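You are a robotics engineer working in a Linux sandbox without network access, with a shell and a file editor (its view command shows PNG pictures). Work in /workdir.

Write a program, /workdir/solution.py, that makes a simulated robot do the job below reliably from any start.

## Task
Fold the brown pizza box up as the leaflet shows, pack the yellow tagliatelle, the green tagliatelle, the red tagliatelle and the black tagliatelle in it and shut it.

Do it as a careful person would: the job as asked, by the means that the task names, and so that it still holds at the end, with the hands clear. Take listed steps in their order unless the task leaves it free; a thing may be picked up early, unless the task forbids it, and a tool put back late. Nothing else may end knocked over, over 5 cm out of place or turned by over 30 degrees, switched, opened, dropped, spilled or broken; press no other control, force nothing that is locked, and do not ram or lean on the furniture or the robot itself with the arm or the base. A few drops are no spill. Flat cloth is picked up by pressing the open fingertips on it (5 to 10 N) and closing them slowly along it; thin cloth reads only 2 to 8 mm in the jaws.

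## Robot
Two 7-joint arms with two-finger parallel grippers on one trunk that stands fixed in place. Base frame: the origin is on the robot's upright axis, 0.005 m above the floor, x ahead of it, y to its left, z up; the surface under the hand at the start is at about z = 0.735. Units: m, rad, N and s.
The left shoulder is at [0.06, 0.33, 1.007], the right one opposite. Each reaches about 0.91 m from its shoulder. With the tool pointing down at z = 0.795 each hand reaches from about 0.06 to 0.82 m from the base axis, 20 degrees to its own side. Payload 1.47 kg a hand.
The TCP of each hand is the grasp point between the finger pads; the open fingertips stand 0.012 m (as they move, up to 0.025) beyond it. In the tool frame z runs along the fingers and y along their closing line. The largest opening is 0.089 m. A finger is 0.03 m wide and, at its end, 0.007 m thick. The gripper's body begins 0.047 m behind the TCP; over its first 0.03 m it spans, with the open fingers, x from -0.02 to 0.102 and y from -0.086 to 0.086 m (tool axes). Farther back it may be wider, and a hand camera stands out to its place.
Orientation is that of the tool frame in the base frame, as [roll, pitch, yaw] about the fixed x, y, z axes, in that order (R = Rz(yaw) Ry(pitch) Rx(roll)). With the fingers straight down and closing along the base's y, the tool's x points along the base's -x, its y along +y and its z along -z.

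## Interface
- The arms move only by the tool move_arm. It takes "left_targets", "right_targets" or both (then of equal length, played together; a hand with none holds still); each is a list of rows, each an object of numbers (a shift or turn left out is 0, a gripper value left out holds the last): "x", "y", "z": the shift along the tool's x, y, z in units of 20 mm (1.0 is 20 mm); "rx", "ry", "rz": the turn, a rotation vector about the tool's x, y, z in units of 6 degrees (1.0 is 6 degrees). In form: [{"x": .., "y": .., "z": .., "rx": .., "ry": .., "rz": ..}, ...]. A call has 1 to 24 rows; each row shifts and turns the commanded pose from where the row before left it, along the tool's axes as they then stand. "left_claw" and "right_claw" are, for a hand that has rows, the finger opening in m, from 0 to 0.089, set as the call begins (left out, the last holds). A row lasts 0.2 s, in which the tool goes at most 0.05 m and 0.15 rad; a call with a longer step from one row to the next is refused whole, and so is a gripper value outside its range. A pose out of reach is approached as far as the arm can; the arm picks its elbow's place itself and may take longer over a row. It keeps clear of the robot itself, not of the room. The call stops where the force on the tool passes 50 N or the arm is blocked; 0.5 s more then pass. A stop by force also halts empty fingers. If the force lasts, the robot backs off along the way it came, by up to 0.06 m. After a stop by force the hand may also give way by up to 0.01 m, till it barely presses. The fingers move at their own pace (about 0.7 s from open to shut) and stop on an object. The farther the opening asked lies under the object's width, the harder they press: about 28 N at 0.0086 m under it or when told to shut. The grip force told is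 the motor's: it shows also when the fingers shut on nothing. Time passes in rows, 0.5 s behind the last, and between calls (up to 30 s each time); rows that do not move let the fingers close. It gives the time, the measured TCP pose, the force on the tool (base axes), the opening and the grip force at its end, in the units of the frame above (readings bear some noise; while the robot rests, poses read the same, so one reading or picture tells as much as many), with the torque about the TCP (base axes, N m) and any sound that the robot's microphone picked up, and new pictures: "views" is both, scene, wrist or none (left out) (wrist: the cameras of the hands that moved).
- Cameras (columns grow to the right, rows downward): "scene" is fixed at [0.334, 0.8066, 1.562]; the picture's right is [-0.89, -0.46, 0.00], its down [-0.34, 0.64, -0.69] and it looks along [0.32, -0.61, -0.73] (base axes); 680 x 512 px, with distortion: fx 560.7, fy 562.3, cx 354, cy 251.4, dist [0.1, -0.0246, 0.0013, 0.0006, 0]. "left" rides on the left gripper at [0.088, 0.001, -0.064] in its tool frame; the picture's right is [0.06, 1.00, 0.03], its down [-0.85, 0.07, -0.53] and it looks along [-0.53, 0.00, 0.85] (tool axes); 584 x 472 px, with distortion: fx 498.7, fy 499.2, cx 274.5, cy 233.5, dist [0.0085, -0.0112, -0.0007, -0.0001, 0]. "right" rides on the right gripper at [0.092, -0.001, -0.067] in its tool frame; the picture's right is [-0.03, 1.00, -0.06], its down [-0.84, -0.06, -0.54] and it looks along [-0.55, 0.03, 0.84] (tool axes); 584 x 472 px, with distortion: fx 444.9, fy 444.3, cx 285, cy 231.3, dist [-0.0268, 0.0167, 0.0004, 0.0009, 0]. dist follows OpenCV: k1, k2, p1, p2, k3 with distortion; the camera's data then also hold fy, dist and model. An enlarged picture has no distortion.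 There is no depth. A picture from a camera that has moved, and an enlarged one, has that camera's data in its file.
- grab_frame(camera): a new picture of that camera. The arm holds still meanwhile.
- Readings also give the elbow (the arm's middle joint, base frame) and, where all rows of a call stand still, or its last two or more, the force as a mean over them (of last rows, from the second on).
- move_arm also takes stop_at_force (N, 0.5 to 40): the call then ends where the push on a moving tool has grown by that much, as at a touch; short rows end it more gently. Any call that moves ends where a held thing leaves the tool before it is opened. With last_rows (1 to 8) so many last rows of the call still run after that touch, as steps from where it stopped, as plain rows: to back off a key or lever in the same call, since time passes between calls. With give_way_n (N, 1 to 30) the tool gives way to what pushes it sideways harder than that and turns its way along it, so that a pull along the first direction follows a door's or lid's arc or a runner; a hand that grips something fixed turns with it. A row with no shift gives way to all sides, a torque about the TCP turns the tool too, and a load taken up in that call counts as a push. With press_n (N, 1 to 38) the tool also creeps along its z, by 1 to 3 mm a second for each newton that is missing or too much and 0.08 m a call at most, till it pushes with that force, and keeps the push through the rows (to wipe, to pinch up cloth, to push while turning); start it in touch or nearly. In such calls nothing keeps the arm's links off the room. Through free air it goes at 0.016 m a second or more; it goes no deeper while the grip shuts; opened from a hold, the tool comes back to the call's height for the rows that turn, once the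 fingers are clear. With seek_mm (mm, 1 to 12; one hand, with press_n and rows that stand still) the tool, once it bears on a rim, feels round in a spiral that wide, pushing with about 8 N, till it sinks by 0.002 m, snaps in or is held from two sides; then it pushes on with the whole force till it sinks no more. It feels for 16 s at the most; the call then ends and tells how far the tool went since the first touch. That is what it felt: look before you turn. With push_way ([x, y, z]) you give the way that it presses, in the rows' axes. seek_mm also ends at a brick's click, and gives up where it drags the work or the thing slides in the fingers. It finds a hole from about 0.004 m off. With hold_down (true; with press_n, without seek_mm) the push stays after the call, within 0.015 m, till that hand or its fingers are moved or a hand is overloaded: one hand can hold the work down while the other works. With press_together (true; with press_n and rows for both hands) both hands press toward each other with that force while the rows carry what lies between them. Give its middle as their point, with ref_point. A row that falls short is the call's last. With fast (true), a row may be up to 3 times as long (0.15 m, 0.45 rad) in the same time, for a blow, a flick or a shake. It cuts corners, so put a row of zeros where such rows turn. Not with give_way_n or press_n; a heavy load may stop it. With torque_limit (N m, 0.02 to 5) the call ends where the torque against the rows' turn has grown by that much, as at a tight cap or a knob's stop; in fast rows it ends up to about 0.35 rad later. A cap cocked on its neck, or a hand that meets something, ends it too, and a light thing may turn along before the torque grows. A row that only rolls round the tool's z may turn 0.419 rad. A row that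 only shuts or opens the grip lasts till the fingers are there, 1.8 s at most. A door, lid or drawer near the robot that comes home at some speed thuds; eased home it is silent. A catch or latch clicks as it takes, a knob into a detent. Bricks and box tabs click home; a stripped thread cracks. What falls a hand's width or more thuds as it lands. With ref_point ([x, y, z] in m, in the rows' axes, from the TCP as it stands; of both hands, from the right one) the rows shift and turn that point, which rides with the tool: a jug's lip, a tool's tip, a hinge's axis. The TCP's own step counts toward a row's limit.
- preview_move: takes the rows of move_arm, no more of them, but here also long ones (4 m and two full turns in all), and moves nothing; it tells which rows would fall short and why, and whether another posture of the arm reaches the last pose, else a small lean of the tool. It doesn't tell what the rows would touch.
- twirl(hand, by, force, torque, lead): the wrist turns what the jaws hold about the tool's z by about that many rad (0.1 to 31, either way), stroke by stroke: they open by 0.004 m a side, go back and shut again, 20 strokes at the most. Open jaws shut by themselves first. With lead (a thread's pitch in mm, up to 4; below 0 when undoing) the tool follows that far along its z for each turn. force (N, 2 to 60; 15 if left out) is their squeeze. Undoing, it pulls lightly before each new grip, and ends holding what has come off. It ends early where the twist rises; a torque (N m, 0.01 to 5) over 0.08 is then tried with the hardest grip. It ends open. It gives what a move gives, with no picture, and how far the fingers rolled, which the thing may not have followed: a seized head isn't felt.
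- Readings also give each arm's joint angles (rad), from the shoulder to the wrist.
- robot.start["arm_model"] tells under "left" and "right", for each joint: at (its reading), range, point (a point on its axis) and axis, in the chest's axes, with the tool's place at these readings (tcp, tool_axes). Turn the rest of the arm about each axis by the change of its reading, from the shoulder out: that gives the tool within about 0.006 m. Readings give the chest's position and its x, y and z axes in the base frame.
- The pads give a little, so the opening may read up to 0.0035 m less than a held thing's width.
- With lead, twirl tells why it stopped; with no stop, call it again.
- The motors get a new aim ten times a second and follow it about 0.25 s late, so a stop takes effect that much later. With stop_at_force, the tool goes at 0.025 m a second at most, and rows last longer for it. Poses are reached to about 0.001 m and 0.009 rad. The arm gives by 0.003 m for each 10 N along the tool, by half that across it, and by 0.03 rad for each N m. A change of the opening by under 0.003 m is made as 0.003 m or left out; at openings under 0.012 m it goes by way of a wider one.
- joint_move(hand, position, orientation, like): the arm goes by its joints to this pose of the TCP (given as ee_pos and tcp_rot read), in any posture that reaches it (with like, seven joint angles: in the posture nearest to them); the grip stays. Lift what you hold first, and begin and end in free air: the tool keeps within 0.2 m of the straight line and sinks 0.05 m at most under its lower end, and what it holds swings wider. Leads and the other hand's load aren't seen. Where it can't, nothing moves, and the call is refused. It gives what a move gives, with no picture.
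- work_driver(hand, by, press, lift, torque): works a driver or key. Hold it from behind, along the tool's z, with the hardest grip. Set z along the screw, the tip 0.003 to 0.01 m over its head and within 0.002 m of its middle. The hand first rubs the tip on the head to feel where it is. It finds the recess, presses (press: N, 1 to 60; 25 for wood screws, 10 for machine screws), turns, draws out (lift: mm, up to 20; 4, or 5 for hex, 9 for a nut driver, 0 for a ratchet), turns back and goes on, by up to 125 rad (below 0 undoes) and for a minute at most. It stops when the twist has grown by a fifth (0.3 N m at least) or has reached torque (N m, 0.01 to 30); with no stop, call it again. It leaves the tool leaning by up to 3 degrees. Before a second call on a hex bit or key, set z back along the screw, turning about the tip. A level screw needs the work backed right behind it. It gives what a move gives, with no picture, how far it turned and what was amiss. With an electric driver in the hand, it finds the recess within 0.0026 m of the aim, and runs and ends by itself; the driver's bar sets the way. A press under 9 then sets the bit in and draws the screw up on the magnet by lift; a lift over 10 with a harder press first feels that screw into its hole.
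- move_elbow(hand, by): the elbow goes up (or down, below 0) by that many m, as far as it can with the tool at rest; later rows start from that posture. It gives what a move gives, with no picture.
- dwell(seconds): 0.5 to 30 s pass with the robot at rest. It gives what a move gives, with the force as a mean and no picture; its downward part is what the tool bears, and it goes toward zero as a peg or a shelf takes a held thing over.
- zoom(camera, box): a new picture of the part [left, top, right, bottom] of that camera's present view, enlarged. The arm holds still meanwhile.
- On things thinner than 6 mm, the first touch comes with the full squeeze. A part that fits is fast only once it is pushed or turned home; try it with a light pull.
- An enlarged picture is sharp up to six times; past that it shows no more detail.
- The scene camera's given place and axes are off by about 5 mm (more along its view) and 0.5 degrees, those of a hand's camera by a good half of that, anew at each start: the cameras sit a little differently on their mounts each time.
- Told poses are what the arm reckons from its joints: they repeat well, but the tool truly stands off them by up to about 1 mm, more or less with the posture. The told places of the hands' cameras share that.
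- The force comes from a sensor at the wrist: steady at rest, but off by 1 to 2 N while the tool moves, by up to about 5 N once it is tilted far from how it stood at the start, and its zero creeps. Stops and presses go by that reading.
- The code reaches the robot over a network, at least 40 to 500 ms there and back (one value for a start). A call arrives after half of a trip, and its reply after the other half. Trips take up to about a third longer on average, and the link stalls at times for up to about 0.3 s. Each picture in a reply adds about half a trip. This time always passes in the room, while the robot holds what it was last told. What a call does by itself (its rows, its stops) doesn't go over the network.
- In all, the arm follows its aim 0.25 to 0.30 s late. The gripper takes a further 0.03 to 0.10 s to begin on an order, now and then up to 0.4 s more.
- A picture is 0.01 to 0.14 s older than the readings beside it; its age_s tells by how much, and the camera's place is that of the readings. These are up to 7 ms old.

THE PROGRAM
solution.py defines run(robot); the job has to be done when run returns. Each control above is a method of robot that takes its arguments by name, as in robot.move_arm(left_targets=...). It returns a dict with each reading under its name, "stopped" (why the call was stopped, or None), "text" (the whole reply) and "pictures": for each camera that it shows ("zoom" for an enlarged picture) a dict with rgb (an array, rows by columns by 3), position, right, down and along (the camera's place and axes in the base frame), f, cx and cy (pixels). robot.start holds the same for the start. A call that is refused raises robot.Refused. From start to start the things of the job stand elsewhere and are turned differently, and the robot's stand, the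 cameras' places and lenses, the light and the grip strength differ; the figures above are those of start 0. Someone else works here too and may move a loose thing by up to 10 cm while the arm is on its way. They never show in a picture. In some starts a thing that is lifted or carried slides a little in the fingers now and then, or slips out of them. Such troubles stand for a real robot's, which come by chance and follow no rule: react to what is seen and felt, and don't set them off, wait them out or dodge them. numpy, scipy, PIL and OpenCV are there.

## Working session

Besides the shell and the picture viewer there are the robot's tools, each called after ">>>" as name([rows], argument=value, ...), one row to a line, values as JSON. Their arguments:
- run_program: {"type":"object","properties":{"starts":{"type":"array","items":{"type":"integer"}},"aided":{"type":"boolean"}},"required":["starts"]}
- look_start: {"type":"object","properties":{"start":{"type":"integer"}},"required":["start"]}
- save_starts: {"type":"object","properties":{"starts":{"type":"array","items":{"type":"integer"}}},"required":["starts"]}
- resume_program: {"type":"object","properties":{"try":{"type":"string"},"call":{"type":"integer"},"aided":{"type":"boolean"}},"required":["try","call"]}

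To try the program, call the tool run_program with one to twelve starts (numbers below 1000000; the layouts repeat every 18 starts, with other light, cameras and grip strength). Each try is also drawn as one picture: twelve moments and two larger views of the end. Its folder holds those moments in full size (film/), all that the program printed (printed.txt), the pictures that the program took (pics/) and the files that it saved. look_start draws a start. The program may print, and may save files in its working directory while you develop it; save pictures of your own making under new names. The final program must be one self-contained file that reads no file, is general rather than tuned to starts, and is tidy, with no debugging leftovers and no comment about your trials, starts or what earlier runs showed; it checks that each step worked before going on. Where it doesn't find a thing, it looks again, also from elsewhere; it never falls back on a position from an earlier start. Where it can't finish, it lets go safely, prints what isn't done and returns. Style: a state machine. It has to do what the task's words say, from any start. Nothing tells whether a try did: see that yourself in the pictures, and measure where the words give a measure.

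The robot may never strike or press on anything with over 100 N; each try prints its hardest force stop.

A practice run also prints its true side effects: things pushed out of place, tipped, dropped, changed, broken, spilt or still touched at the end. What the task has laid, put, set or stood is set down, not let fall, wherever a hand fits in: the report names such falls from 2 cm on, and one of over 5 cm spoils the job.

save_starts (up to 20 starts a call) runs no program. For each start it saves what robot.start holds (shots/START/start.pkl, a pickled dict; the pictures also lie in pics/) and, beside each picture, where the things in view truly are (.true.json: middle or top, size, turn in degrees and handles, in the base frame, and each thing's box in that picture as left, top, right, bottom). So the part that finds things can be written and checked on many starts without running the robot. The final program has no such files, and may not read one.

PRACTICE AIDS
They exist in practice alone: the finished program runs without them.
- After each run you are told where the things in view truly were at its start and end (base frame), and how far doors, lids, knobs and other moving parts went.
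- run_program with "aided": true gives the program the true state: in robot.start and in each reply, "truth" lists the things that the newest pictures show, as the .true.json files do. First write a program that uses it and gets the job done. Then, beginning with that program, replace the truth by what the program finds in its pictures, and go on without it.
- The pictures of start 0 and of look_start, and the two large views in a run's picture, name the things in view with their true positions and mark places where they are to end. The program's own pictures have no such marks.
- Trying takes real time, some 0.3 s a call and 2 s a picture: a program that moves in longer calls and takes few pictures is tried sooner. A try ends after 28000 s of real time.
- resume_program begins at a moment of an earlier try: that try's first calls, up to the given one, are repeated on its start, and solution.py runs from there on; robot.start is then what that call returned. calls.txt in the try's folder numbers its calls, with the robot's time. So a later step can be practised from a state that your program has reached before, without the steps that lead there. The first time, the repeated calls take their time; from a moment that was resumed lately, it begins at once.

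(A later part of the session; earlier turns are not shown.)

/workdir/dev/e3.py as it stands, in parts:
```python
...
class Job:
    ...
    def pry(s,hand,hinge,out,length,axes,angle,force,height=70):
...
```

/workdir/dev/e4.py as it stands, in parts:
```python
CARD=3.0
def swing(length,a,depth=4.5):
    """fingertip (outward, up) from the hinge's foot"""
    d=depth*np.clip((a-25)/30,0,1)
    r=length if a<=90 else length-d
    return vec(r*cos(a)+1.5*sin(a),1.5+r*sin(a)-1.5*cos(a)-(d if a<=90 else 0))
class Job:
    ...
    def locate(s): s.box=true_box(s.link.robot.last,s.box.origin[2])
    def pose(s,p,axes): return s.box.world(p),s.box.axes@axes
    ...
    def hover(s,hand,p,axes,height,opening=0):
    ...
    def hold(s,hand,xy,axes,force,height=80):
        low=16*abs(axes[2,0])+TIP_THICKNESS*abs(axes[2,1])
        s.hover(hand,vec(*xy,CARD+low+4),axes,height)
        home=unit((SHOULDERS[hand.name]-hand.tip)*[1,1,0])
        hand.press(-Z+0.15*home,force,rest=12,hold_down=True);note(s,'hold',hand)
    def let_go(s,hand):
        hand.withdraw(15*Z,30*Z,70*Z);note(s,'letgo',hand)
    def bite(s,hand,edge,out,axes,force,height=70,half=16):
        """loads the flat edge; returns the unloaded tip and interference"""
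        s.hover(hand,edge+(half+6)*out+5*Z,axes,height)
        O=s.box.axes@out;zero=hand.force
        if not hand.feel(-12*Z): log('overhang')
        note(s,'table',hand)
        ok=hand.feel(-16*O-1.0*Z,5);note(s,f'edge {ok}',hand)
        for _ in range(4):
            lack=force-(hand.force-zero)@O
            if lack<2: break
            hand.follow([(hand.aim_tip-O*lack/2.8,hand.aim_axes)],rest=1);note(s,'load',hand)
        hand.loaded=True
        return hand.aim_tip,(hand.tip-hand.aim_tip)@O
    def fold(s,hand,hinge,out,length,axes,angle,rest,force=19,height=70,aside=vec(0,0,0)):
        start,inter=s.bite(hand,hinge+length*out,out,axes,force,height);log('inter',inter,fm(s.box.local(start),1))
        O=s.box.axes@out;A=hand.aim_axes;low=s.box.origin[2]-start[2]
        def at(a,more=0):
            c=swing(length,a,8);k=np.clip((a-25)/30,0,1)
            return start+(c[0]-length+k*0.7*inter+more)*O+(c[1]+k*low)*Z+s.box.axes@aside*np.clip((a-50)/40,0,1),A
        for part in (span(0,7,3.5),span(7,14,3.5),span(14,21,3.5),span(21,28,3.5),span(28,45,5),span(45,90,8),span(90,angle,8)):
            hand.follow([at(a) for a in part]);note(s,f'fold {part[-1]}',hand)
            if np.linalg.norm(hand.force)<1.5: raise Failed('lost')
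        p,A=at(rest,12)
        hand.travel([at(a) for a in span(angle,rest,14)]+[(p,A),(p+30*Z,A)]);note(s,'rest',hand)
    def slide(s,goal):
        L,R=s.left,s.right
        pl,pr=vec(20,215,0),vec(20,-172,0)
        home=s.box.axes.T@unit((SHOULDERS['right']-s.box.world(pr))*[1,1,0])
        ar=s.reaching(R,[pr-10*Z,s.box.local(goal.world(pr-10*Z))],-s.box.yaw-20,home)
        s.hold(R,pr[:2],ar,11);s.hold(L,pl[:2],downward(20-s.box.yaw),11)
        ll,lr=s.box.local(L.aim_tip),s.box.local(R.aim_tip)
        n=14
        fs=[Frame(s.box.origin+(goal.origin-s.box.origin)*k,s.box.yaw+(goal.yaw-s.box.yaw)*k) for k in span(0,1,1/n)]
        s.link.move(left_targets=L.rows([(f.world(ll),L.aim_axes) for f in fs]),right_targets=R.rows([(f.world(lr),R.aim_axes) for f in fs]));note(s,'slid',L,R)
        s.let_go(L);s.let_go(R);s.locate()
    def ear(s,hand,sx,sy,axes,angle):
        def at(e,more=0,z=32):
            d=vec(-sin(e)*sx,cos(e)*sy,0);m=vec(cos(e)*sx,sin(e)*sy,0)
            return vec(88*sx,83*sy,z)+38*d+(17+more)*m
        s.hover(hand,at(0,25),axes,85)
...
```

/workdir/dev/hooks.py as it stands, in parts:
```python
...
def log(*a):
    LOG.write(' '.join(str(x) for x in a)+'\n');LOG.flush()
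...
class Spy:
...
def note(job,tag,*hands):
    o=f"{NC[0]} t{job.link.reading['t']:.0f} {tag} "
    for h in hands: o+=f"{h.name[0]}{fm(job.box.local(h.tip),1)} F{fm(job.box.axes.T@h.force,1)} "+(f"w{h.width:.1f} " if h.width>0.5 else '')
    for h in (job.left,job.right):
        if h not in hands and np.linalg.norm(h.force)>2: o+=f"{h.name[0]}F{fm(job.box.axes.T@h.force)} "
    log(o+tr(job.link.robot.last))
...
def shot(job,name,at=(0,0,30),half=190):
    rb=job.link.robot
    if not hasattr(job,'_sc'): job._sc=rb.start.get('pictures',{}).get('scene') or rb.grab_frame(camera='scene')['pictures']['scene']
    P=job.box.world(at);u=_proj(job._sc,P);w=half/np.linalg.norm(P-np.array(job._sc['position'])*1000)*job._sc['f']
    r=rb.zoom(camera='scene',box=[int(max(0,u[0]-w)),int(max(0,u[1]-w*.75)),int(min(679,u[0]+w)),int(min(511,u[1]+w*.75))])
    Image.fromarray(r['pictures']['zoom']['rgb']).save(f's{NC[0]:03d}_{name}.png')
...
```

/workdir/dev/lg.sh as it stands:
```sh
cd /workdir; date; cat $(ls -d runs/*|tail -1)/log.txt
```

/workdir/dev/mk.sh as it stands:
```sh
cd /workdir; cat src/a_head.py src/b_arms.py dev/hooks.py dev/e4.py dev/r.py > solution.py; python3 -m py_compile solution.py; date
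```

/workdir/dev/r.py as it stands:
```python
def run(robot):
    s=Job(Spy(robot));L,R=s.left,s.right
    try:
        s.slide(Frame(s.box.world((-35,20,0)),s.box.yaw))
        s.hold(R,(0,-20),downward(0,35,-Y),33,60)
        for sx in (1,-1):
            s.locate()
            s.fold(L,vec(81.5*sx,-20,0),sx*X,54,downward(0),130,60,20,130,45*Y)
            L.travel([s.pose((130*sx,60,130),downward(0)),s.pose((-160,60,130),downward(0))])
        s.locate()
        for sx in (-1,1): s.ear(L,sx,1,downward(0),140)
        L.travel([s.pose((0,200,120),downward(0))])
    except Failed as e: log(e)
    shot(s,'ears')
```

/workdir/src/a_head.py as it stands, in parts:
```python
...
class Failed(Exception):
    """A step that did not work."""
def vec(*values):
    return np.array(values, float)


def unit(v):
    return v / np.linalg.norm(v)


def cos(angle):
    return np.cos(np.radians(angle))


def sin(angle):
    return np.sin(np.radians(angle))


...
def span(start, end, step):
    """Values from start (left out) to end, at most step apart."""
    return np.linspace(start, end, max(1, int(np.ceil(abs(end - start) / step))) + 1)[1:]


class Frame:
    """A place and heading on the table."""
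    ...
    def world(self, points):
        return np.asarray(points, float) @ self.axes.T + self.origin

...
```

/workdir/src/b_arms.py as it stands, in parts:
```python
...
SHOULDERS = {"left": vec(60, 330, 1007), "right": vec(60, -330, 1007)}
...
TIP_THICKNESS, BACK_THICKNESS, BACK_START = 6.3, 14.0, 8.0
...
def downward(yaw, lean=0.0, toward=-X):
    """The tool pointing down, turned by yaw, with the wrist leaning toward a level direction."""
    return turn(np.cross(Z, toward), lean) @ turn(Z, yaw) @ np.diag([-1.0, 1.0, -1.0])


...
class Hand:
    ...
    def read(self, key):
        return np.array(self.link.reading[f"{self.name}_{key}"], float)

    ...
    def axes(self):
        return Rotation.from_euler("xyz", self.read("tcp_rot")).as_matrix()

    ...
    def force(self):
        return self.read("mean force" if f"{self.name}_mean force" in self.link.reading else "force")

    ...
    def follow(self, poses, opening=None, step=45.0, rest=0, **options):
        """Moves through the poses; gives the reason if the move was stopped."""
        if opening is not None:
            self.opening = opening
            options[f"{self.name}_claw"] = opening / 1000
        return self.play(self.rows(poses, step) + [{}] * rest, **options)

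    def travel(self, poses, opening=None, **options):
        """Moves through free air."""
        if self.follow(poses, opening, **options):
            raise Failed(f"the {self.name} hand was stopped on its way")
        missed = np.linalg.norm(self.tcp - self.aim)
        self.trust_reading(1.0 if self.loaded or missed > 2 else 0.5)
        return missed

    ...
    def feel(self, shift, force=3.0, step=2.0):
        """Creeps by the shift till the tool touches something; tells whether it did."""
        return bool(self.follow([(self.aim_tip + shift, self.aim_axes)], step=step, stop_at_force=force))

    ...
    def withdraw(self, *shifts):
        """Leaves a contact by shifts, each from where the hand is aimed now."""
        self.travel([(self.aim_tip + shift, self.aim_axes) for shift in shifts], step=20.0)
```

>>> run_program(starts=[5], aided=true)

```text
start 5: the program ran to its end; ended at 43 s after 23 calls; force stops 0; side effects: gift box is still touched; picture: runs/015_start5/film.png
truly, at the start (base frame, m): brown pizza box middle [0.506, 0.111, 0.743], turned 4.0 degrees; tagliatelle middle [0.606, -0.122, 0.755], turned -168.0 degrees; brown pizza box inside top [0.506, 0.113, 0.744], turned 4.0 degrees; tagliatelle middle [0.66, -0.338, 0.755], turned 7.0 degrees; tagliatelle middle [0.719, -0.097, 0.755], turned 76.0 degrees; tagliatelle middle [0.727, -0.189, 0.755], turned -147.0 degrees; brown pizza box right back ear middle [0.605, 0.231, 0.743], turned to 0.0 degrees (shut 90.0, open 0.0); brown pizza box back wall middle [0.497, 0.224, 0.743], turned to -0.0 degrees (shut 90.0, open 0.0); brown pizza box right side middle [0.614, 0.119, 0.743], turned to -0.0 degrees (shut 90.0, open 0.0); brown pizza box right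 lid wing middle [0.586, 0.342, 0.743], turned to 0.0 degrees (shut 90.0, open 0.0); brown pizza box lid middle [0.489, 0.332, 0.743], turned to 0.0 degrees (shut 90.0, open 0.0); brown pizza box left back ear middle [0.389, 0.215, 0.743], turned to 0.0 degrees (shut 90.0, open 0.0); brown pizza box left side middle [0.398, 0.103, 0.743], turned to -0.0 degrees (shut 90.0, open 0.0); brown pizza box right front ear middle [0.622, 0.007, 0.743], turned to -0.0 degrees (shut 90.0, open 0.0); brown pizza box inner wall middle [0.519, -0.061, 0.743], turned to -0.0 degrees (shut 90.0, open 0.0); brown pizza box left lid wing middle [0.391, 0.327, 0.743], turned to 0.0 degrees (shut 90.0, open 0.0)
truly, at the end (base frame, m): brown pizza box middle [0.474, 0.128, 0.743], turned 5.0 degrees; tagliatelle middle [0.606, -0.122, 0.755], turned -168.0 degrees; brown pizza box inside top [0.473, 0.13, 0.744], turned 5.0 degrees; tagliatelle middle [0.719, -0.097, 0.755], turned 76.0 degrees; tagliatelle middle [0.727, -0.189, 0.755], turned -147.0 degrees; brown pizza box right side middle [0.581, 0.137, 0.75], turned to 14.8 degrees (shut 90.0, open 0.0); brown pizza box front wall middle [0.483, 0.015, 0.743], turned to 0.0 degrees (shut 90.0, open 0.0); brown pizza box wall top middle [0.486, -0.014, 0.743], turned to -0.0 degrees (shut 90.0, open 0.0); brown pizza box right back ear middle [0.571, 0.25, 0.75], turned to 0.0 degrees (shut 90.0, open 0.0); brown pizza box left side middle [0.366, 0.119, 0.743], turned to 0.0 degrees (shut 90.0, open 0.0); brown pizza box right front ear middle [0.59, 0.025, 0.75], turned to 0.0 degrees (shut 90.0, open 0.0); brown pizza box left front ear middle [0.376, 0.007, 0.743], turned to 0.0 degrees (shut 90.0, open 0.0); brown pizza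 box inner wall middle [0.488, -0.044, 0.743], turned to 0.0 degrees (shut 90.0, open 0.0); brown pizza box back wall middle [0.464, 0.241, 0.743], turned to 0.0 degrees (shut 90.0, open 0.0); brown pizza box left back ear middle [0.356, 0.231, 0.743], turned to 0.0 degrees (shut 90.0, open 0.0); brown pizza box right lid wing middle [0.552, 0.361, 0.743], turned to 0.0 degrees (shut 90.0, open 0.0)
truly, parts that move: brown pizza box right back ear turns from 90 (shut) to 0 (open) degrees: 0 at the start, 0 to 0 on the way, 0 at the end; brown pizza box back wall turns from 90 (shut) to 0 (open) degrees: -0 at the start, -0 to -0 on the way, 0 at the end; brown pizza box right side turns from 90 (shut) to 0 (open) degrees: -0 at the start, -0 to 38.8 on the way, 14.8 at the end; brown pizza box right lid wing turns from 90 (shut) to 0 (open) degrees: 0 at the start, 0 to 0 on the way, 0 at the end; brown pizza box lid turns from 90 (shut) to 0 (open) degrees: 0 at the start, 0 to 0 on the way, -0 at the end; brown pizza box left back ear turns from 90 (shut) to 0 (open) degrees: 0 at the start, 0 to 0 on the way, 0 at the end; brown pizza box left side turns from 90 (shut) to 0 (open) degrees: -0 at the start, -0 to -0 on the way, 0 at the end; brown pizza box right front ear turns from 90 (shut) to 0 (open) degrees: -0 at the start, -0 to -0 on the way, 0 at the end
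```

```bash
sh /workdir/dev/lg.sh
```

```text
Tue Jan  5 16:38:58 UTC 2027
2 t6 hold r(20.4 -172.7 2.9) F(-3.6 -1.1 10.5) box(506 111 743)4 
4 t11 hold l(19.5 214.7 3.2) F(-2.8 2.2 10.6) rF(-3 -1 11) box(506 111 743)4 
5 t14 slid l(-12.2 233.9 3.3) F(3.5 -1.3 10.1) r(-12.0 -153.9 3.0) F(3.1 -2.8 9.4) box(477 126 743)4 
6 t16 letgo l(-16.6 235.8 67.3) F(0.1 0.3 -0.3) rF(2 -3 9) box(476 126 743)4 
7 t18 letgo r(-16.3 -153.0 66.0) F(-0.0 -0.2 0.0) box(475 126 743)4 
9 t24 hold r(-0.0 -19.9 5.2) F(-5.6 -6.5 27.6) box(475 127 743)4 
11 t28 table l(157.9 -20.5 0.4) F(-0.5 -0.2 1.1) rF(-7 -7 34) box(476 127 743)4 
12 t30 edge True l(150.4 -20.1 0.5) F(1.6 0.1 0.4) rF(-7 -8 35) box(476 127 743)4 
13 t31 load l(149.9 -19.4 2.0) F(12.9 -2.6 -0.4) rF(-7 -7 35) box(475 127 743)4 Rs=2 
14 t32 load l(149.6 -18.4 2.0) F(15.7 -2.3 -0.5) rF(-7 -7 35) box(475 128 743)4 Rs=2 
15 t33 load l(149.1 -17.8 2.3) F(16.6 -1.5 -1.0) rF(-8 -7 35) box(474 128 743)5 Rs=2 
16 t34 load l(148.9 -17.5 2.8) F(18.0 -1.0 -1.0) rF(-8 -7 35) box(474 128 743)5 Rs=2 
inter 10.49371124539144 (138.4 -20.1 0.5)
17 t35 fold 7.0 l(148.1 -16.9 8.4) F(18.1 -1.1 -2.0) rF(-8 -6 35) box(474 128 743)5 Rs=8 
18 t36 fold 14.0 l(146.8 -17.0 14.2) F(17.9 -0.2 -2.3) rF(-8 -6 35) box(474 128 743)5 Rs=15 
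19 t37 fold 21.0 l(144.6 -16.8 21.2) F(16.3 -0.2 -0.4) rF(-8 -6 35) box(474 128 743)5 Rs=23 
20 t38 fold 28.0 l(141.8 -16.8 27.3) F(14.7 0.6 0.6) rF(-8 -6 34) box(474 128 743)5 Rs=29 
21 t40 fold 45.0 l(135.7 -17.2 35.8) F(12.8 1.6 2.9) rF(-8 -6 35) box(474 128 743)5 Rs=39 
22 t42 fold 90.0 l(93.1 24.9 46.2) F(0.2 0.4 -0.1) rF(-8 -6 34) box(474 128 743)5 Rs=15 
lost
```

```bash
cd /workdir && python3 - <<'EOF'
s=open('dev/e4.py').read()
s=s.replace("c=swing(length,a,8);k=np.clip((a-25)/30,0,1)","c=swing(length,a,13);k=np.clip((a-45)/45,0,1)").replace("k*0.7*inter","k*0.65*inter")
s=s.replace("(span(0,7,3.5),span(7,14,3.5),span(14,21,3.5),span(21,28,3.5),span(28,45,5),span(45,90,8),span(90,angle,8))","(span(0,14,3.5),span(14,28,3.5),span(28,45,5),span(45,65,5),span(65,90,8),span(90,angle,8))")
s=s.replace("lack/2.8","lack/2.2")
open('dev/e4.py','w').write(s)
s=open('dev/r.py').read()
s=s.replace("        s.slide(Frame(s.box.world((-35,20,0)),s.box.yaw))\n","")
s=s.replace("        L.travel([s.pose((0,200,120),downward(0))])","""        s.let_go(R)
        s.hold(R,(0,-175),downward(0,35,-Y),25,60)
        s.locate()
        for sx in (1,-1): s.ear(L,sx,-1,downward(0),140)
        L.travel([s.pose((-100,250,120),downward(0))])""")
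open('dev/r.py','w').write(s)
EOF
sh dev/mk.sh
```

```text
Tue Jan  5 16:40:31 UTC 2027
```

>>> resume_program(try="015_start5", call=7, aided=true)

```text
start 5: the program ran to its end; ended at 40 s after 14 calls; force stops 0; side effects: gift box is still touched; picture: runs/016_start5/film.png
truly, at the start (base frame, m): brown pizza box middle [0.506, 0.111, 0.743], turned 4.0 degrees; tagliatelle middle [0.606, -0.122, 0.755], turned -168.0 degrees; brown pizza box inside top [0.506, 0.113, 0.744], turned 4.0 degrees; tagliatelle middle [0.66, -0.338, 0.755], turned 7.0 degrees; tagliatelle middle [0.719, -0.097, 0.755], turned 76.0 degrees; tagliatelle middle [0.727, -0.189, 0.755], turned -147.0 degrees; brown pizza box right back ear middle [0.605, 0.231, 0.743], turned to 0.0 degrees (shut 90.0, open 0.0); brown pizza box back wall middle [0.497, 0.224, 0.743], turned to -0.0 degrees (shut 90.0, open 0.0); brown pizza box right side middle [0.614, 0.119, 0.743], turned to -0.0 degrees (shut 90.0, open 0.0); brown pizza box right lid wing middle [0.586, 0.342, 0.743], turned to 0.0 degrees (shut 90.0, open 0.0); brown pizza box lid middle [0.489, 0.332, 0.743], turned to 0.0 degrees (shut 90.0, open 0.0); brown pizza box left back ear middle [0.389, 0.215, 0.743], turned to 0.0 degrees (shut 90.0, open 0.0); brown pizza box left side middle [0.398, 0.103, 0.743], turned to -0.0 degrees (shut 90.0, open 0.0); brown pizza box right front ear middle [0.622, 0.007, 0.743], turned to -0.0 degrees (shut 90.0, open 0.0); brown pizza box inner wall middle [0.519, -0.061, 0.743], turned to -0.0 degrees (shut 90.0, open 0.0); brown pizza box left lid wing middle [0.391, 0.327, 0.743], turned to 0.0 degrees (shut 90.0, open 0.0)
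truly, at the end (base frame, m): brown pizza box middle [0.474, 0.129, 0.743], turned 5.0 degrees; tagliatelle middle [0.606, -0.122, 0.755], turned -168.0 degrees; brown pizza box inside top [0.474, 0.13, 0.744], turned 5.0 degrees; tagliatelle middle [0.719, -0.097, 0.755], turned 76.0 degrees; tagliatelle middle [0.727, -0.189, 0.755], turned -147.0 degrees; brown pizza box right side middle [0.579, 0.138, 0.754], turned to 25.1 degrees (shut 90.0, open 0.0); brown pizza box front wall middle [0.484, 0.016, 0.743], turned to 0.0 degrees (shut 90.0, open 0.0); brown pizza box wall top middle [0.486, -0.014, 0.743], turned to -0.0 degrees (shut 90.0, open 0.0); brown pizza box left side middle [0.366, 0.119, 0.743], turned to 0.0 degrees (shut 90.0, open 0.0); brown pizza box right front ear middle [0.589, 0.026, 0.754], turned to 0.0 degrees (shut 90.0, open 0.0); brown pizza box right back ear middle [0.569, 0.25, 0.754], turned to 0.0 degrees (shut 90.0, open 0.0); brown pizza box left front ear middle [0.376, 0.007, 0.743], turned to 0.0 degrees (shut 90.0, open 0.0); brown pizza box inner wall middle [0.489, -0.043, 0.743], turned to 0.0 degrees (shut 90.0, open 0.0); brown pizza box back wall middle [0.464, 0.241, 0.743], turned to 0.0 degrees (shut 90.0, open 0.0); brown pizza box left back ear middle [0.357, 0.231, 0.743], turned to 0.0 degrees (shut 90.0, open 0.0); brown pizza box right lid wing middle [0.552, 0.361, 0.743], turned to 0.0 degrees (shut 90.0, open 0.0)
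truly, parts that move: brown pizza box right back ear turns from 90 (shut) to 0 (open) degrees: 0 at the start, 0 to 0 on the way, 0 at the end; brown pizza box back wall turns from 90 (shut) to 0 (open) degrees: -0 at the start, -0 to -0 on the way, 0 at the end; brown pizza box right side turns from 90 (shut) to 0 (open) degrees: -0 at the start, -0 to 43.4 on the way, 25.1 at the end; brown pizza box right lid wing turns from 90 (shut) to 0 (open) degrees: 0 at the start, 0 to 0 on the way, 0 at the end; brown pizza box lid turns from 90 (shut) to 0 (open) degrees: 0 at the start, 0 to 0 on the way, -0 at the end; brown pizza box left back ear turns from 90 (shut) to 0 (open) degrees: 0 at the start, 0 to 0 on the way, 0 at the end; brown pizza box left side turns from 90 (shut) to 0 (open) degrees: -0 at the start, -0 to -0 on the way, 0 at the end; brown pizza box right front ear turns from 90 (shut) to 0 (open) degrees: -0 at the start, -0 to -0 on the way, 0 at the end
```

```bash
sh /workdir/dev/lg.sh
```

```text
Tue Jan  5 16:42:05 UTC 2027
2 t24 hold r(-0.5 -19.7 5.4) F(-5.7 -6.6 27.5) box(476 127 743)4 
4 t28 table l(157.9 -19.2 0.4) F(0.3 0.5 0.8) rF(-7 -8 34) box(476 127 743)4 
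5 t30 edge True l(149.5 -19.6 0.5) F(2.3 0.3 0.5) rF(-7 -8 34) box(476 127 743)4 
6 t31 load l(149.1 -18.1 2.1) F(14.1 -2.7 -0.6) rF(-7 -7 34) box(475 128 743)4 Rs=2 
7 t32 load l(148.6 -17.2 2.4) F(17.9 -1.6 -0.3) rF(-7 -7 35) box(475 128 743)5 Rs=2 
8 t34 load l(148.3 -16.9 2.8) F(18.4 -1.3 -1.1) rF(-7 -7 35) box(474 128 743)5 Rs=2 
inter 10.731689590494463 (137.6 -19.6 0.5)
9 t35 fold 14.0 l(146.2 -16.2 15.3) F(18.0 -1.4 -2.2) rF(-8 -7 35) box(474 128 743)5 Rs=16 
10 t36 fold 28.0 l(141.0 -16.3 27.3) F(15.8 -0.7 1.3) rF(-8 -6 34) box(474 128 743)5 Rs=30 
11 t38 fold 45.0 l(133.8 -16.5 37.4) F(16.6 1.1 7.9) rF(-8 -7 35) box(474 128 743)5 Rs=43 
12 t39 fold 65.0 l(111.3 -3.0 36.6) F(-0.3 0.1 0.6) rF(-7 -5 34) box(474 129 743)5 Rs=25 
lost
```

```bash
cd /workdir && python3 - <<'EOF'
s=open('dev/e4.py').read()
a=s.index("    def bite(");b=s.index("    def slide")
s=s[:a]+'''    def pry(s,hand,hinge,out,length,axes,force,height=70,half=16,opening=0,angle=40):
        s.hover(hand,hinge+(length+half+6)*out+7*Z,axes,height,opening)
        O=s.box.axes@out;zero=hand.force
        if not hand.feel(-14*Z): log('overhang')
        note(s,'table',hand)
        ok=hand.feel(-16*O-1.0*Z,5);note(s,f'edge {ok}',hand)
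        for _ in range(5):
            lack=force-(hand.force-zero)@O
            if lack<1.5: break
            hand.follow([(hand.aim_tip-(O+0.15*Z)*lack/2.0,hand.aim_axes)],rest=1);note(s,'load',hand)
        hand.loaded=True
        start,A=hand.aim_tip,hand.aim_axes;inter=(hand.tip-start)@O
        arc=lambda a,m=0:(start+length*((cos(a)-1)*O+sin(a)*Z)+m*O,A)
        for part in (span(0,7,3.5),span(7,14,3.5),span(14,28,3.5),span(28,angle,4)):
            hand.follow([arc(a) for a in part],rest=2);note(s,f'pry {part[-1]}',hand)
        ok=(hand.force-zero)@O>3
        hand.travel([arc(angle,inter),arc(angle-10,inter+4),arc(angle-20,inter+12)]);note(s,'free',hand)
        return ok
    def fold(s,hand,hinge,out,length,axes,angle,rest,aside=vec(0,0,0),half=16):
        def at(a,more=-4):
            c=swing(length,a);return s.pose(hinge+(c[0]+half+more)*out+c[1]*Z+aside*np.clip((a-50)/40,0,1),axes)
        hand.travel([at(8,7)])
        for part in (span(5,30,5),span(30,50,5),span(50,90,8),span(90,angle,8)):
            hand.follow([at(a) for a in part]);note(s,f'fold {part[-1]}',hand)
            if np.linalg.norm(hand.force)<1.5: raise Failed('lost')
        p,A=at(rest,8)
        hand.travel([at(a,0) for a in span(angle,rest,14)]+[(p,A),(p+30*Z,A)]);note(s,'rest',hand)
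'''+s[b:]
a=s.index("def swing");b=s.index("    r=length if")
s=s[:a]+'''def swing(length,a):
    d=np.interp(a,[35,60,90,130],[9,15,15,10])
'''+s[b:]
s=s.replace("1.5+r*sin(a)-1.5*cos(a)-(d if a<=90 else 0))","max(1.5,1.5+r*sin(a)-1.5*cos(a)-(d if a<=90 else 0)))").replace("0.15*home","0.35*home")
open('dev/e4.py','w').write(s)
s=open('dev/r.py').read()
s=s.replace("            s.fold(L,vec(81.5*sx,-20,0),sx*X,54,downward(0),130,60,20,130,45*Y)\n","""            h=vec(81.5*sx,-20,0)
            if sx>0:
                log('PAD',s.pry(L,h,X,54,downward(270,5,X),11,150,-25,50,32))
                L.travel([s.pose((130,-20,70),downward(270)),s.pose((130,120,130),downward(270))],0)
                s.locate()
            s.pry(L,h,sx*X,54,downward(0),24 if sx>0 else 14,130)
            s.locate()
            s.fold(L,h,sx*X,54,downward(0),130,60,45*Y)
""")
open('dev/r.py','w').write(s)
EOF
sh dev/mk.sh
```

```text
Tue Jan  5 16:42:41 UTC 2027
```

>>> resume_program(try="015_start5", call=7, aided=true)

```text
start 5: the program ran to its end; ended at 152 s after 77 calls; force stops 0; side effects: gift box inner is still touched; picture: runs/017_start5/film.png
truly, at the start (base frame, m): brown pizza box middle [0.506, 0.111, 0.743], turned 4.0 degrees; tagliatelle middle [0.606, -0.122, 0.755], turned -168.0 degrees; brown pizza box inside top [0.506, 0.113, 0.744], turned 4.0 degrees; tagliatelle middle [0.66, -0.338, 0.755], turned 7.0 degrees; tagliatelle middle [0.719, -0.097, 0.755], turned 76.0 degrees; tagliatelle middle [0.727, -0.189, 0.755], turned -147.0 degrees; brown pizza box right back ear middle [0.605, 0.231, 0.743], turned to 0.0 degrees (shut 90.0, open 0.0); brown pizza box back wall middle [0.497, 0.224, 0.743], turned to -0.0 degrees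 (shut 90.0, open 0.0); brown pizza box right side middle [0.614, 0.119, 0.743], turned to -0.0 degrees (shut 90.0, open 0.0); brown pizza box right lid wing middle [0.586, 0.342, 0.743], turned to 0.0 degrees (shut 90.0, open 0.0); brown pizza box lid middle [0.489, 0.332, 0.743], turned to 0.0 degrees (shut 90.0, open 0.0); brown pizza box left back ear middle [0.389, 0.215, 0.743], turned to 0.0 degrees (shut 90.0, open 0.0); brown pizza box left side middle [0.398, 0.103, 0.743], turned to -0.0 degrees (shut 90.0, open 0.0); brown pizza box right front ear middle [0.622, 0.007, 0.743], turned to -0.0 degrees (shut 90.0, open 0.0); brown pizza box inner wall middle [0.519, -0.061, 0.743], turned to -0.0 degrees (shut 90.0, open 0.0); brown pizza box left lid wing middle [0.391, 0.327, 0.743], turned to 0.0 degrees (shut 90.0, open 0.0)
truly, at the end (base frame, m): brown pizza box middle [0.471, 0.122, 0.743], turned 4.0 degrees; tagliatelle middle [0.606, -0.122, 0.755], turned -168.0 degrees; brown pizza box inside top [0.471, 0.124, 0.744], turned 4.0 degrees; tagliatelle middle [0.66, -0.338, 0.755], turned 7.0 degrees; tagliatelle middle [0.719, -0.097, 0.755], turned 76.0 degrees; tagliatelle middle [0.727, -0.189, 0.755], turned -147.0 degrees; brown pizza box inner wall middle [0.483, -0.05, 0.743], turned to 0.2 degrees (shut 90.0, open 0.0); brown pizza box wall top middle [0.481, -0.021, 0.743], turned to -0.1 degrees (shut 90.0, open 0.0); brown pizza box front wall middle [0.479, 0.009, 0.743], turned to -0.1 degrees (shut 90.0, open 0.0); brown pizza box right front ear middle [0.547, 0.032, 0.779], turned to 66.6 degrees (shut 90.0, open 0.0); brown pizza box left front ear middle [0.408, 0.023, 0.779], turned to 67.1 degrees (shut 90.0, open 0.0);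 brown pizza box left lid wing middle [0.358, 0.339, 0.743], turned to 0.0 degrees (shut 90.0, open 0.0); brown pizza box lid middle [0.455, 0.343, 0.743], turned to 0.0 degrees (shut 90.0, open 0.0); brown pizza box lid flap middle [0.448, 0.446, 0.743], turned to 0.0 degrees (shut 90.0, open 0.0); brown pizza box left back ear middle [0.395, 0.212, 0.779], turned to 66.5 degrees (shut 90.0, open 0.0); brown pizza box right side middle [0.565, 0.129, 0.767], turned to 62.6 degrees (shut 90.0, open 0.0)
truly, parts that move: brown pizza box right back ear turns from 90 (shut) to 0 (open) degrees: 0 at the start, 0 to 134.4 on the way, 67.2 at the end; brown pizza box back wall turns from 90 (shut) to 0 (open) degrees: -0 at the start, -0 to -0 on the way, 0 at the end; brown pizza box right side turns from 90 (shut) to 0 (open) degrees: -0 at the start, -0 to 130 on the way, 62.6 at the end; brown pizza box right lid wing turns from 90 (shut) to 0 (open) degrees: 0 at the start, 0 to 0 on the way, 0 at the end; brown pizza box lid turns from 90 (shut) to 0 (open) degrees: 0 at the start, 0 to 0 on the way, 0 at the end; brown pizza box left back ear turns from 90 (shut) to 0 (open) degrees: 0 at the start, 0 to 133.3 on the way, 66.5 at the end; brown pizza box left side turns from 90 (shut) to 0 (open) degrees: -0 at the start, -0 to 130.8 on the way, 62.4 at the end; brown pizza box right front ear turns from 90 (shut) to 0 (open) degrees: -0 at the start, -0 to 132.6 on the way, 66.6 at the end
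```

```bash
sh /workdir/dev/lg.sh
```

```text
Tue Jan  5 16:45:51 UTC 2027
2 t24 hold r(-1.8 -21.0 5.5) F(-1.5 -1.6 27.0) box(475 126 743)4 
6 t33 table l(116.7 -20.1 3.5) F(0.1 0.1 -0.6) w49.9 rF(-1 -1 35) box(475 127 743)4 
7 t35 edge True l(109.3 -20.2 3.4) F(2.9 0.4 -0.2) w50.9 rF(-2 -1 35) box(475 127 743)4 
8 t36 load l(108.7 -20.1 3.6) F(6.7 -0.7 -0.4) w52.0 rF(-1 -1 35) box(475 127 743)4 
9 t37 load l(108.2 -20.1 4.1) F(8.9 -1.2 -1.1) w52.5 rF(-1 -1 35) box(475 127 743)4 
10 t38 pry 7.0 l(107.8 -20.0 9.8) F(9.5 -1.6 -2.4) w52.5 rF(-2 -1 35) box(475 127 743)4 Rs=7 
11 t40 pry 14.0 l(101.8 -20.2 14.8) F(1.6 -0.0 -0.7) w49.9 rF(-1 -1 35) box(475 127 743)4 
12 t42 pry 28.0 l(97.4 -20.1 27.5) F(-0.3 0.4 -0.3) w49.9 rF(-1 -1 35) box(475 127 743)4 
13 t43 pry 32.0 l(94.8 -20.5 30.6) F(0.1 0.2 -0.3) w49.9 rF(-1 -1 34) box(475 127 743)4 
14 t44 free l(119.0 -19.7 13.1) F(-0.1 -0.8 0.2) w49.9 rF(-2 -2 35) box(475 127 743)4 
PAD False
18 t53 table l(157.3 -19.3 1.1) F(-0.1 -0.1 -0.5) rF(-1 -1 34) box(475 127 743)4 
19 t55 edge True l(150.1 -19.4 0.9) F(1.8 -0.0 0.1) rF(-1 -1 35) box(475 127 743)4 
20 t56 load l(147.9 -18.3 3.4) F(14.5 -0.9 0.1) rF(-4 -3 36) box(473 126 743)5 Rs=2 
21 t57 load l(146.4 -17.7 3.8) F(18.9 -0.8 -0.9) rF(-5 -4 37) box(472 126 743)5 Rs=2 
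22 t58 load l(145.0 -16.6 4.6) F(21.2 -0.8 -0.8) rF(-7 -5 37) box(470 126 743)5 Rs=3 
23 t59 load l(143.2 -15.9 4.1) F(20.6 0.8 -0.1) rF(-9 -6 39) box(468 126 743)5 Rs=3 
24 t60 load l(143.2 -15.8 4.3) F(21.9 0.8 -0.8) rF(-9 -5 38) box(468 126 743)5 Rs=3 
25 t61 pry 7.0 l(142.4 -16.1 10.5) F(21.5 0.6 -0.5) rF(-9 -5 39) box(468 126 743)5 Rs=9 
26 t63 pry 14.0 l(140.9 -16.1 16.8) F(21.3 0.5 -1.3) rF(-9 -5 39) box(468 126 743)5 Rs=16 
27 t65 pry 28.0 l(134.4 -16.0 31.0) F(17.7 1.5 3.6) rF(-9 -5 38) box(468 126 743)5 Rs=33 
28 t66 pry 40.0 l(126.2 -16.2 40.8) F(13.8 2.6 6.2) rF(-9 -5 38) box(468 126 743)5 Rs=48 
29 t68 free l(151.2 -20.0 15.5) F(-0.2 -0.1 -0.3) rF(-9 -5 39) box(468 126 743)5 Rs=18 
31 t70 fold 30.0 l(142.4 -19.5 17.6) F(3.4 0.8 -1.2) rF(-8 -5 38) box(468 126 743)5 Rs=33 
32 t72 fold 50.0 l(132.3 -19.6 30.4) F(6.2 -0.0 -1.7) rF(-8 -5 38) box(468 127 743)5 Rs=50 
33 t73 fold 90.0 l(97.7 22.8 41.6) F(5.5 -2.3 -1.0) rF(-8 -5 38) box(468 127 743)5 Rs=91 
34 t75 fold 130.0 l(69.2 25.3 37.7) F(5.0 -0.0 0.5) rF(-8 -5 38) box(468 127 743)5 Rs=130 
35 t77 rest l(133.1 -8.4 61.7) F(0.0 0.1 -0.1) rF(-8 -4 37) box(468 127 743)5 Rs=65 
overhang
38 t85 table l(-158.1 -21.1 -7.7) F(-0.2 0.3 -0.9) rF(-8 -4 37) box(468 127 743)5 Rs=65 
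39 t87 edge True l(-148.5 -20.1 -8.7) F(-1.8 -0.4 -0.1) rF(-8 -4 37) box(468 127 743)5 Rs=65 
40 t88 load l(-146.7 -19.9 -9.0) F(-8.5 0.9 2.5) rF(-5 -3 36) box(470 127 743)5 Rs=65 
41 t89 load l(-144.6 -19.5 -9.5) F(-10.2 0.3 2.1) rF(-3 -2 35) box(472 127 743)5 Rs=65 
42 t90 load l(-143.5 -19.6 -10.1) F(-11.8 1.6 3.5) rF(-1 -2 34) box(473 127 743)5 Rs=65 
43 t91 load l(-143.1 -19.5 -10.2) F(-13.4 0.3 4.4) rF(-1 -2 34) box(474 127 743)5 Rs=65 
44 t93 pry 7.0 l(-142.2 -19.5 -6.0) F(-9.8 1.1 -2.0) rF(-0 -1 34) box(475 127 743)5 Ls=4 Rs=65 
45 t94 pry 14.0 l(-141.5 -19.2 -0.2) F(-10.8 -0.0 -3.1) rF(0 -1 34) box(475 127 743)5 Ls=11 Rs=65 
46 t96 pry 28.0 l(-137.4 -18.8 11.8) F(-12.3 0.6 -2.6) rF(1 -0 33) box(475 127 743)5 Ls=24 Rs=65 
47 t98 pry 40.0 l(-130.2 -18.9 23.8) F(-12.8 2.0 1.7) rF(1 -0 33) box(475 127 743)5 Ls=39 Rs=65 
48 t99 free l(-151.2 -21.1 9.3) F(0.0 0.2 -0.9) rF(1 -1 34) box(475 127 743)5 Ls=17 Rs=65 
50 t101 fold 30.0 l(-143.2 -19.4 15.6) F(-4.2 0.3 -2.0) rF(1 -1 33) box(475 127 743)5 Ls=27 Rs=65 
51 t103 fold 50.0 l(-135.5 -18.8 27.6) F(-13.8 1.7 3.5) rF(1 -0 33) box(476 127 743)5 Ls=42 Rs=65 
52 t104 fold 90.0 l(-96.5 23.8 39.5) F(-4.8 -2.0 -0.6) rF(1 -0 33) box(476 127 743)5 Ls=90 Rs=65 
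53 t106 fold 130.0 l(-68.5 25.3 35.2) F(-5.4 0.1 1.0) rF(1 -0 33) box(476 127 743)4 Ls=131 Rs=65 
54 t108 rest l(-133.8 -8.9 62.1) F(0.0 0.2 -1.0) rF(2 0 33) box(476 127 743)4 Ls=65 Rs=65 
57 t113 ear60 l(-62.8 116.4 32.2) F(-1.5 1.1 -0.6) rF(1 -0 33) box(476 127 743)4 LBe=56 Ls=89 Rs=65 
58 t115 ear l(-50.7 64.4 32.7) F(0.2 1.3 -0.1) rF(1 -0 33) box(476 127 743)4 LBe=133 Ls=65 Rs=65 
59 t117 rest l(-63.4 116.8 85.1) F(0.0 0.2 -0.7) rF(2 0 33) box(476 127 743)4 LBe=67 Ls=62 Rs=65 
61 t121 ear60 l(63.8 116.8 32.3) F(1.9 1.2 -1.0) rF(1 -1 33) box(476 127 743)4 LBe=67 Ls=62 RBe=55 Rs=89 
62 t123 ear l(50.2 64.5 32.1) F(-0.5 1.7 -0.8) rF(1 -0 33) box(476 127 743)4 LBe=67 Ls=62 RBe=134 Rs=65 
63 t125 rest l(63.4 116.3 85.3) F(-0.2 0.3 -0.3) rF(1 -0 33) box(476 127 743)4 LBe=67 Ls=62 RBe=67 Rs=61 
64 t127 letgo r(-9.3 -28.0 52.1) F(0.8 -0.8 -0.6) box(471 122 743)4 LBe=66 Ls=62 RBe=67 Rs=61 
66 t132 hold r(-0.7 -176.2 5.0) F(1.0 -1.4 21.4) box(471 122 743)4 LBe=66 RBe=67 Rs=61 
68 t136 ear60 l(62.8 -117.7 32.0) F(0.9 -0.6 -0.4) rF(-0 -4 28) box(471 122 743)4 LBe=66 Ls=62 RBe=67 RFe=55 Rs=89 
69 t138 ear l(49.9 -65.2 32.1) F(-0.8 -1.3 -0.2) rF(-0 -3 28) box(471 122 743)4 LBe=66 Ls=62 RBe=67 RFe=133 Rs=66 
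70 t140 rest l(63.3 -116.5 84.9) F(-0.7 0.2 -1.1) rF(0 -4 28) box(471 122 743)4 LBe=66 Ls=62 RBe=67 RFe=67 Rs=63 
72 t144 ear60 l(-63.8 -117.4 32.8) F(-1.7 -1.2 -1.5) rF(-1 -4 28) box(471 122 743)4 LBe=66 LFe=54 Ls=89 RBe=67 RFe=67 Rs=63 
73 t146 ear l(-50.4 -65.2 32.7) F(-0.3 -0.8 -0.4) rF(-0 -4 28) box(471 122 743)4 LBe=66 LFe=134 Ls=65 RBe=67 RFe=67 Rs=63 
74 t148 rest l(-63.5 -116.9 85.8) F(-0.4 0.6 -0.7) rF(-0 -3 28) box(471 122 743)4 LBe=66 LFe=67 Ls=62 RBe=67 RFe=67 Rs=63 
```

```bash
cd /workdir
python3 - <<'EOF'
s=open('dev/e4.py').read()
s=s.replace("        hand.withdraw(15*Z,30*Z,70*Z);note","        up=Z-0.35*unit((SHOULDERS[hand.name]-hand.tip)*[1,1,0]);d=min(26,np.linalg.norm(hand.force)*0.7)\n        hand.withdraw(d*up,d*up+45*Z);note")
s=s.replace("arc=lambda a,m=0:(start+length*((cos(a)-1)*O+sin(a)*Z)+m*O,A)","arc=lambda a,m=0:(start+(length-inter)*((cos(a)-1)*O+sin(a)*Z)+m*(cos(a)*O+sin(a)*Z),A)")
s=s.replace("(span(0,7,3.5),span(7,14,3.5),span(14,28,3.5),span(28,angle,4))","(span(0,14,3.5),span(14,28,3.5),span(28,angle,4))")
s+='''    def front(s,hand,axes):
        hinge=vec(0,-86.5,0)
        def wall(a,more=-2):
            c=113*vec(cos(a),sin(a));return s.pose(hinge-(c[0]+BACK_THICKNESS+more)*Y+max(1.5,c[1]-17)*Z,axes)
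        hand.travel([wall(6,8)])
        for part in (span(6,30,4),span(30,60,5),span(60,80,5),span(80,95,5)):
            hand.follow([wall(a) for a in part]);note(s,f'wall {part[-1]}',hand)
            if np.linalg.norm(hand.force)<1.0: raise Failed('lost')
        def plate(f,w):
            u,n=vec(sin(f),cos(f)),vec(-cos(f),sin(f))
            if f<=90:
                c=vec(-86.5,55)+42*u+n*(1.5+max(-TIP_THICKNESS*n[0],-BACK_THICKNESS*n[0]-BACK_START*n[1]))
            else: c=vec(-80.5,55)+36*u+1.5*n
            return s.pose(vec(0,c[0]-w/2,c[1]-2*n[1]),axes)
        f0=10
        for f,w in ((25,14),(45,32),(65,50),(90,50),(115,50),(135,38),(150,30)):
            hand.follow([plate(g,w) for g in span(f0,f,8)],w);f0=f;note(s,f'plate {f}',hand)
            if f in(90,150): shot(s,f'p{f}',(0,-60,30),130)
        for w in (22,14,0):
            hand.follow([s.pose((0,-83.5,20),axes)],w,rest=3);note(s,f'pinch {w}',hand)
        hand.follow([],30,rest=3);note(s,'open',hand)
        hand.travel([s.pose((0,-83.5,90),axes)]);note(s,'up',hand)
'''
open('dev/e4.py','w').write(s)
EOF
cat > dev/r.py <<'EOF'
def run(robot):
    s=Job(Spy(robot));L,R=s.left,s.right
    s.box.origin[2]=741.3
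    try:
        s.let_go(R);s.locate()
        R.travel([s.pose((0,-220,70),downward(0))])
        s.hold(L,(0,50),downward(0,20,Y),33,100);s.locate()
        s.pry(R,vec(0,-140,0),-Y,60,downward(0),20,60,TIP_THICKNESS,0,65);s.locate()
        s.front(R,downward(0))
        s.let_go(L);L.travel([s.pose((-200,200,150),downward(0))])
    except Failed as e: log(e)
    shot(s,'end',(0,-20,30),150)
EOF
sh dev/mk.sh; tail -3 runs/017_start5/calls.txt | cut -c1-150
```

```text
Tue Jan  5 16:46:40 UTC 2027
82 151.5 s move_arm
83 151.6 s grab_frame
84 151.8 s zoom
```

>>> resume_program(try="017_start5", call=82, aided=true)

```text
start 5: the program ran to its end; ended at 180 s after 18 calls; force stops 0; side effects: gift box is still touched; picture: runs/018_start5/film.png
truly, at the start (base frame, m): brown pizza box middle [0.506, 0.111, 0.743], turned 4.0 degrees; tagliatelle middle [0.606, -0.122, 0.755], turned -168.0 degrees; brown pizza box inside top [0.506, 0.113, 0.744], turned 4.0 degrees; tagliatelle middle [0.66, -0.338, 0.755], turned 7.0 degrees; tagliatelle middle [0.719, -0.097, 0.755], turned 76.0 degrees; tagliatelle middle [0.727, -0.189, 0.755], turned -147.0 degrees; brown pizza box right back ear middle [0.605, 0.231, 0.743], turned to 0.0 degrees (shut 90.0, open 0.0); brown pizza box back wall middle [0.497, 0.224, 0.743], turned to -0.0 degrees (shut 90.0, open 0.0); brown pizza box right side middle [0.614, 0.119, 0.743], turned to -0.0 degrees (shut 90.0, open 0.0); brown pizza box right lid wing middle [0.586, 0.342, 0.743], turned to 0.0 degrees (shut 90.0, open 0.0); brown pizza box lid middle [0.489, 0.332, 0.743], turned to 0.0 degrees (shut 90.0, open 0.0); brown pizza box left back ear middle [0.389, 0.215, 0.743], turned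 to 0.0 degrees (shut 90.0, open 0.0); brown pizza box left side middle [0.398, 0.103, 0.743], turned to -0.0 degrees (shut 90.0, open 0.0); brown pizza box right front ear middle [0.622, 0.007, 0.743], turned to -0.0 degrees (shut 90.0, open 0.0); brown pizza box inner wall middle [0.519, -0.061, 0.743], turned to -0.0 degrees (shut 90.0, open 0.0); brown pizza box left lid wing middle [0.391, 0.327, 0.743], turned to 0.0 degrees (shut 90.0, open 0.0)
truly, at the end (base frame, m): brown pizza box middle [0.472, 0.124, 0.743], turned 4.0 degrees; tagliatelle middle [0.606, -0.122, 0.755], turned -168.0 degrees; tagliatelle middle [0.66, -0.338, 0.755], turned 7.0 degrees; tagliatelle middle [0.719, -0.097, 0.755], turned 76.0 degrees; tagliatelle middle [0.727, -0.189, 0.755], turned -147.0 degrees; brown pizza box inner wall middle [0.484, -0.045, 0.755], turned to 28.6 degrees (shut 90.0, open 0.0); brown pizza box back wall middle [0.464, 0.237, 0.743], turned to 0.0 degrees (shut 90.0, open 0.0); brown pizza box left back ear middle [0.395, 0.213, 0.779], turned to 66.5 degrees (shut 90.0, open 0.0); brown pizza box right back ear middle [0.535, 0.223, 0.779], turned to 67.2 degrees (shut 90.0, open 0.0); brown pizza box wall top middle [0.482, -0.019, 0.743], turned to 0.1 degrees (shut 90.0, open 0.0); brown pizza box front wall middle [0.48, 0.011, 0.743], turned to -0.0 degrees (shut 90.0, open 0.0); brown pizza box left side middle [0.378, 0.117, 0.766], turned to 62.4 degrees (shut 90.0, open 0.0); brown pizza box right side middle [0.565, 0.13, 0.766], turned to 62.6 degrees (shut 90.0, open 0.0); brown pizza box right front ear middle [0.548, 0.034, 0.779], turned to 66.5 degrees (shut 90.0, open 0.0); brown pizza box lid middle [0.456, 0.344, 0.743], turned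 to -0.0 degrees (shut 90.0, open 0.0); brown pizza box left lid wing middle [0.358, 0.341, 0.743], turned to 0.0 degrees (shut 90.0, open 0.0)
truly, parts that move: brown pizza box right back ear turns from 90 (shut) to 0 (open) degrees: 0 at the start, 0 to 134.4 on the way, 67.2 at the end; brown pizza box back wall turns from 90 (shut) to 0 (open) degrees: -0 at the start, -0 to -0 on the way, 0 at the end; brown pizza box right side turns from 90 (shut) to 0 (open) degrees: -0 at the start, -0 to 130 on the way, 62.6 at the end; brown pizza box right lid wing turns from 90 (shut) to 0 (open) degrees: 0 at the start, 0 to 0 on the way, 0 at the end; brown pizza box lid turns from 90 (shut) to 0 (open) degrees: 0 at the start, 0 to 0 on the way, -0 at the end; brown pizza box left back ear turns from 90 (shut) to 0 (open) degrees: 0 at the start, 0 to 133.3 on the way, 66.5 at the end; brown pizza box left side turns from 90 (shut) to 0 (open) degrees: -0 at the start, -0 to 130.8 on the way, 62.4 at the end; brown pizza box right front ear turns from 90 (shut) to 0 (open) degrees: -0 at the start, -0 to 132.6 on the way, 66.5 at the end
```

```bash
sh /workdir/dev/lg.sh; ls /workdir/runs/018*/
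```

```text
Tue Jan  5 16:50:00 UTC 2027
1 t153 letgo r(6.3 -169.7 55.5) F(1.0 -0.6 -0.7) box(471 122 743)4 LBe=66 LFe=67 Ls=62 RFe=67 Rs=63 
4 t161 hold l(-1.4 51.3 3.3) F(-3.3 1.1 29.8) box(471 122 743)4 LBe=66 LFe=67 Ls=62 RBe=67 RFe=66 Rs=63 
6 t164 table r(-0.7 -212.7 0.8) F(0.2 -0.3 0.1) lF(-3 1 37) box(471 122 743)4 LBe=66 LFe=67 Ls=62 RBe=67 RFe=66 Rs=63 
7 t165 edge True r(-0.4 -210.9 1.0) F(-0.0 -0.4 0.2) lF(-4 1 37) box(471 122 743)4 LBe=66 LFe=67 Ls=62 RBe=67 RFe=66 Rs=63 
8 t166 load r(0.5 -203.0 0.8) F(0.0 -5.2 4.9) lF(-3 2 36) box(471 122 743)4 LBe=66 LFe=67 Ls=62 RBe=67 RFe=66 Rs=63 
9 t167 load r(0.7 -202.1 0.6) F(-2.8 -15.1 10.8) lF(-3 1 36) box(471 122 743)4 LBe=66 LFe=67 Ls=62 RBe=67 RFe=66 Rs=63 
10 t168 load r(0.7 -201.8 0.6) F(-4.6 -18.9 12.8) lF(-3 2 36) box(471 122 743)4 LBe=66 LFe=67 Ls=62 RBe=67 RFe=66 Rs=63 
11 t170 pry 14.0 r(0.9 -200.4 6.9) F(-0.5 -15.2 1.1) lF(-3 2 37) box(471 123 743)4 I=3 LBe=66 LFe=67 Ls=62 RBe=67 RFe=66 Rs=63 T=3 
12 t172 pry 28.0 r(1.3 -196.8 19.0) F(-0.9 -17.5 3.3) lF(-3 3 37) box(471 123 743)4 I=10 LBe=66 LFe=67 Ls=62 RBe=67 RFe=66 Rs=63 T=10 
13 t175 pry 65.0 r(1.7 -166.6 48.3) F(-3.4 -10.9 16.0) lF(-3 4 36) box(472 124 743)4 I=62 LBe=66 LFe=67 Ls=62 RBe=67 RFe=66 Rs=63 T=8 
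14 t176 free r(-0.7 -192.6 47.6) F(-0.0 -0.6 0.4) lF(-3 4 36) box(472 124 743)4 I=29 LBe=66 LFe=67 Ls=62 RBe=67 RFe=66 Rs=63 
16 t179 wall 30.0 r(0.4 -196.7 40.5) F(0.4 -0.4 0.4) lF(-3 3 36) box(472 124 743)4 I=29 LBe=66 LFe=67 Ls=62 RBe=67 RFe=66 Rs=63 
lost
all.txt
calls.txt
film
film.png
log.txt
pics
printed.txt
s018_end.png
solution.py
```

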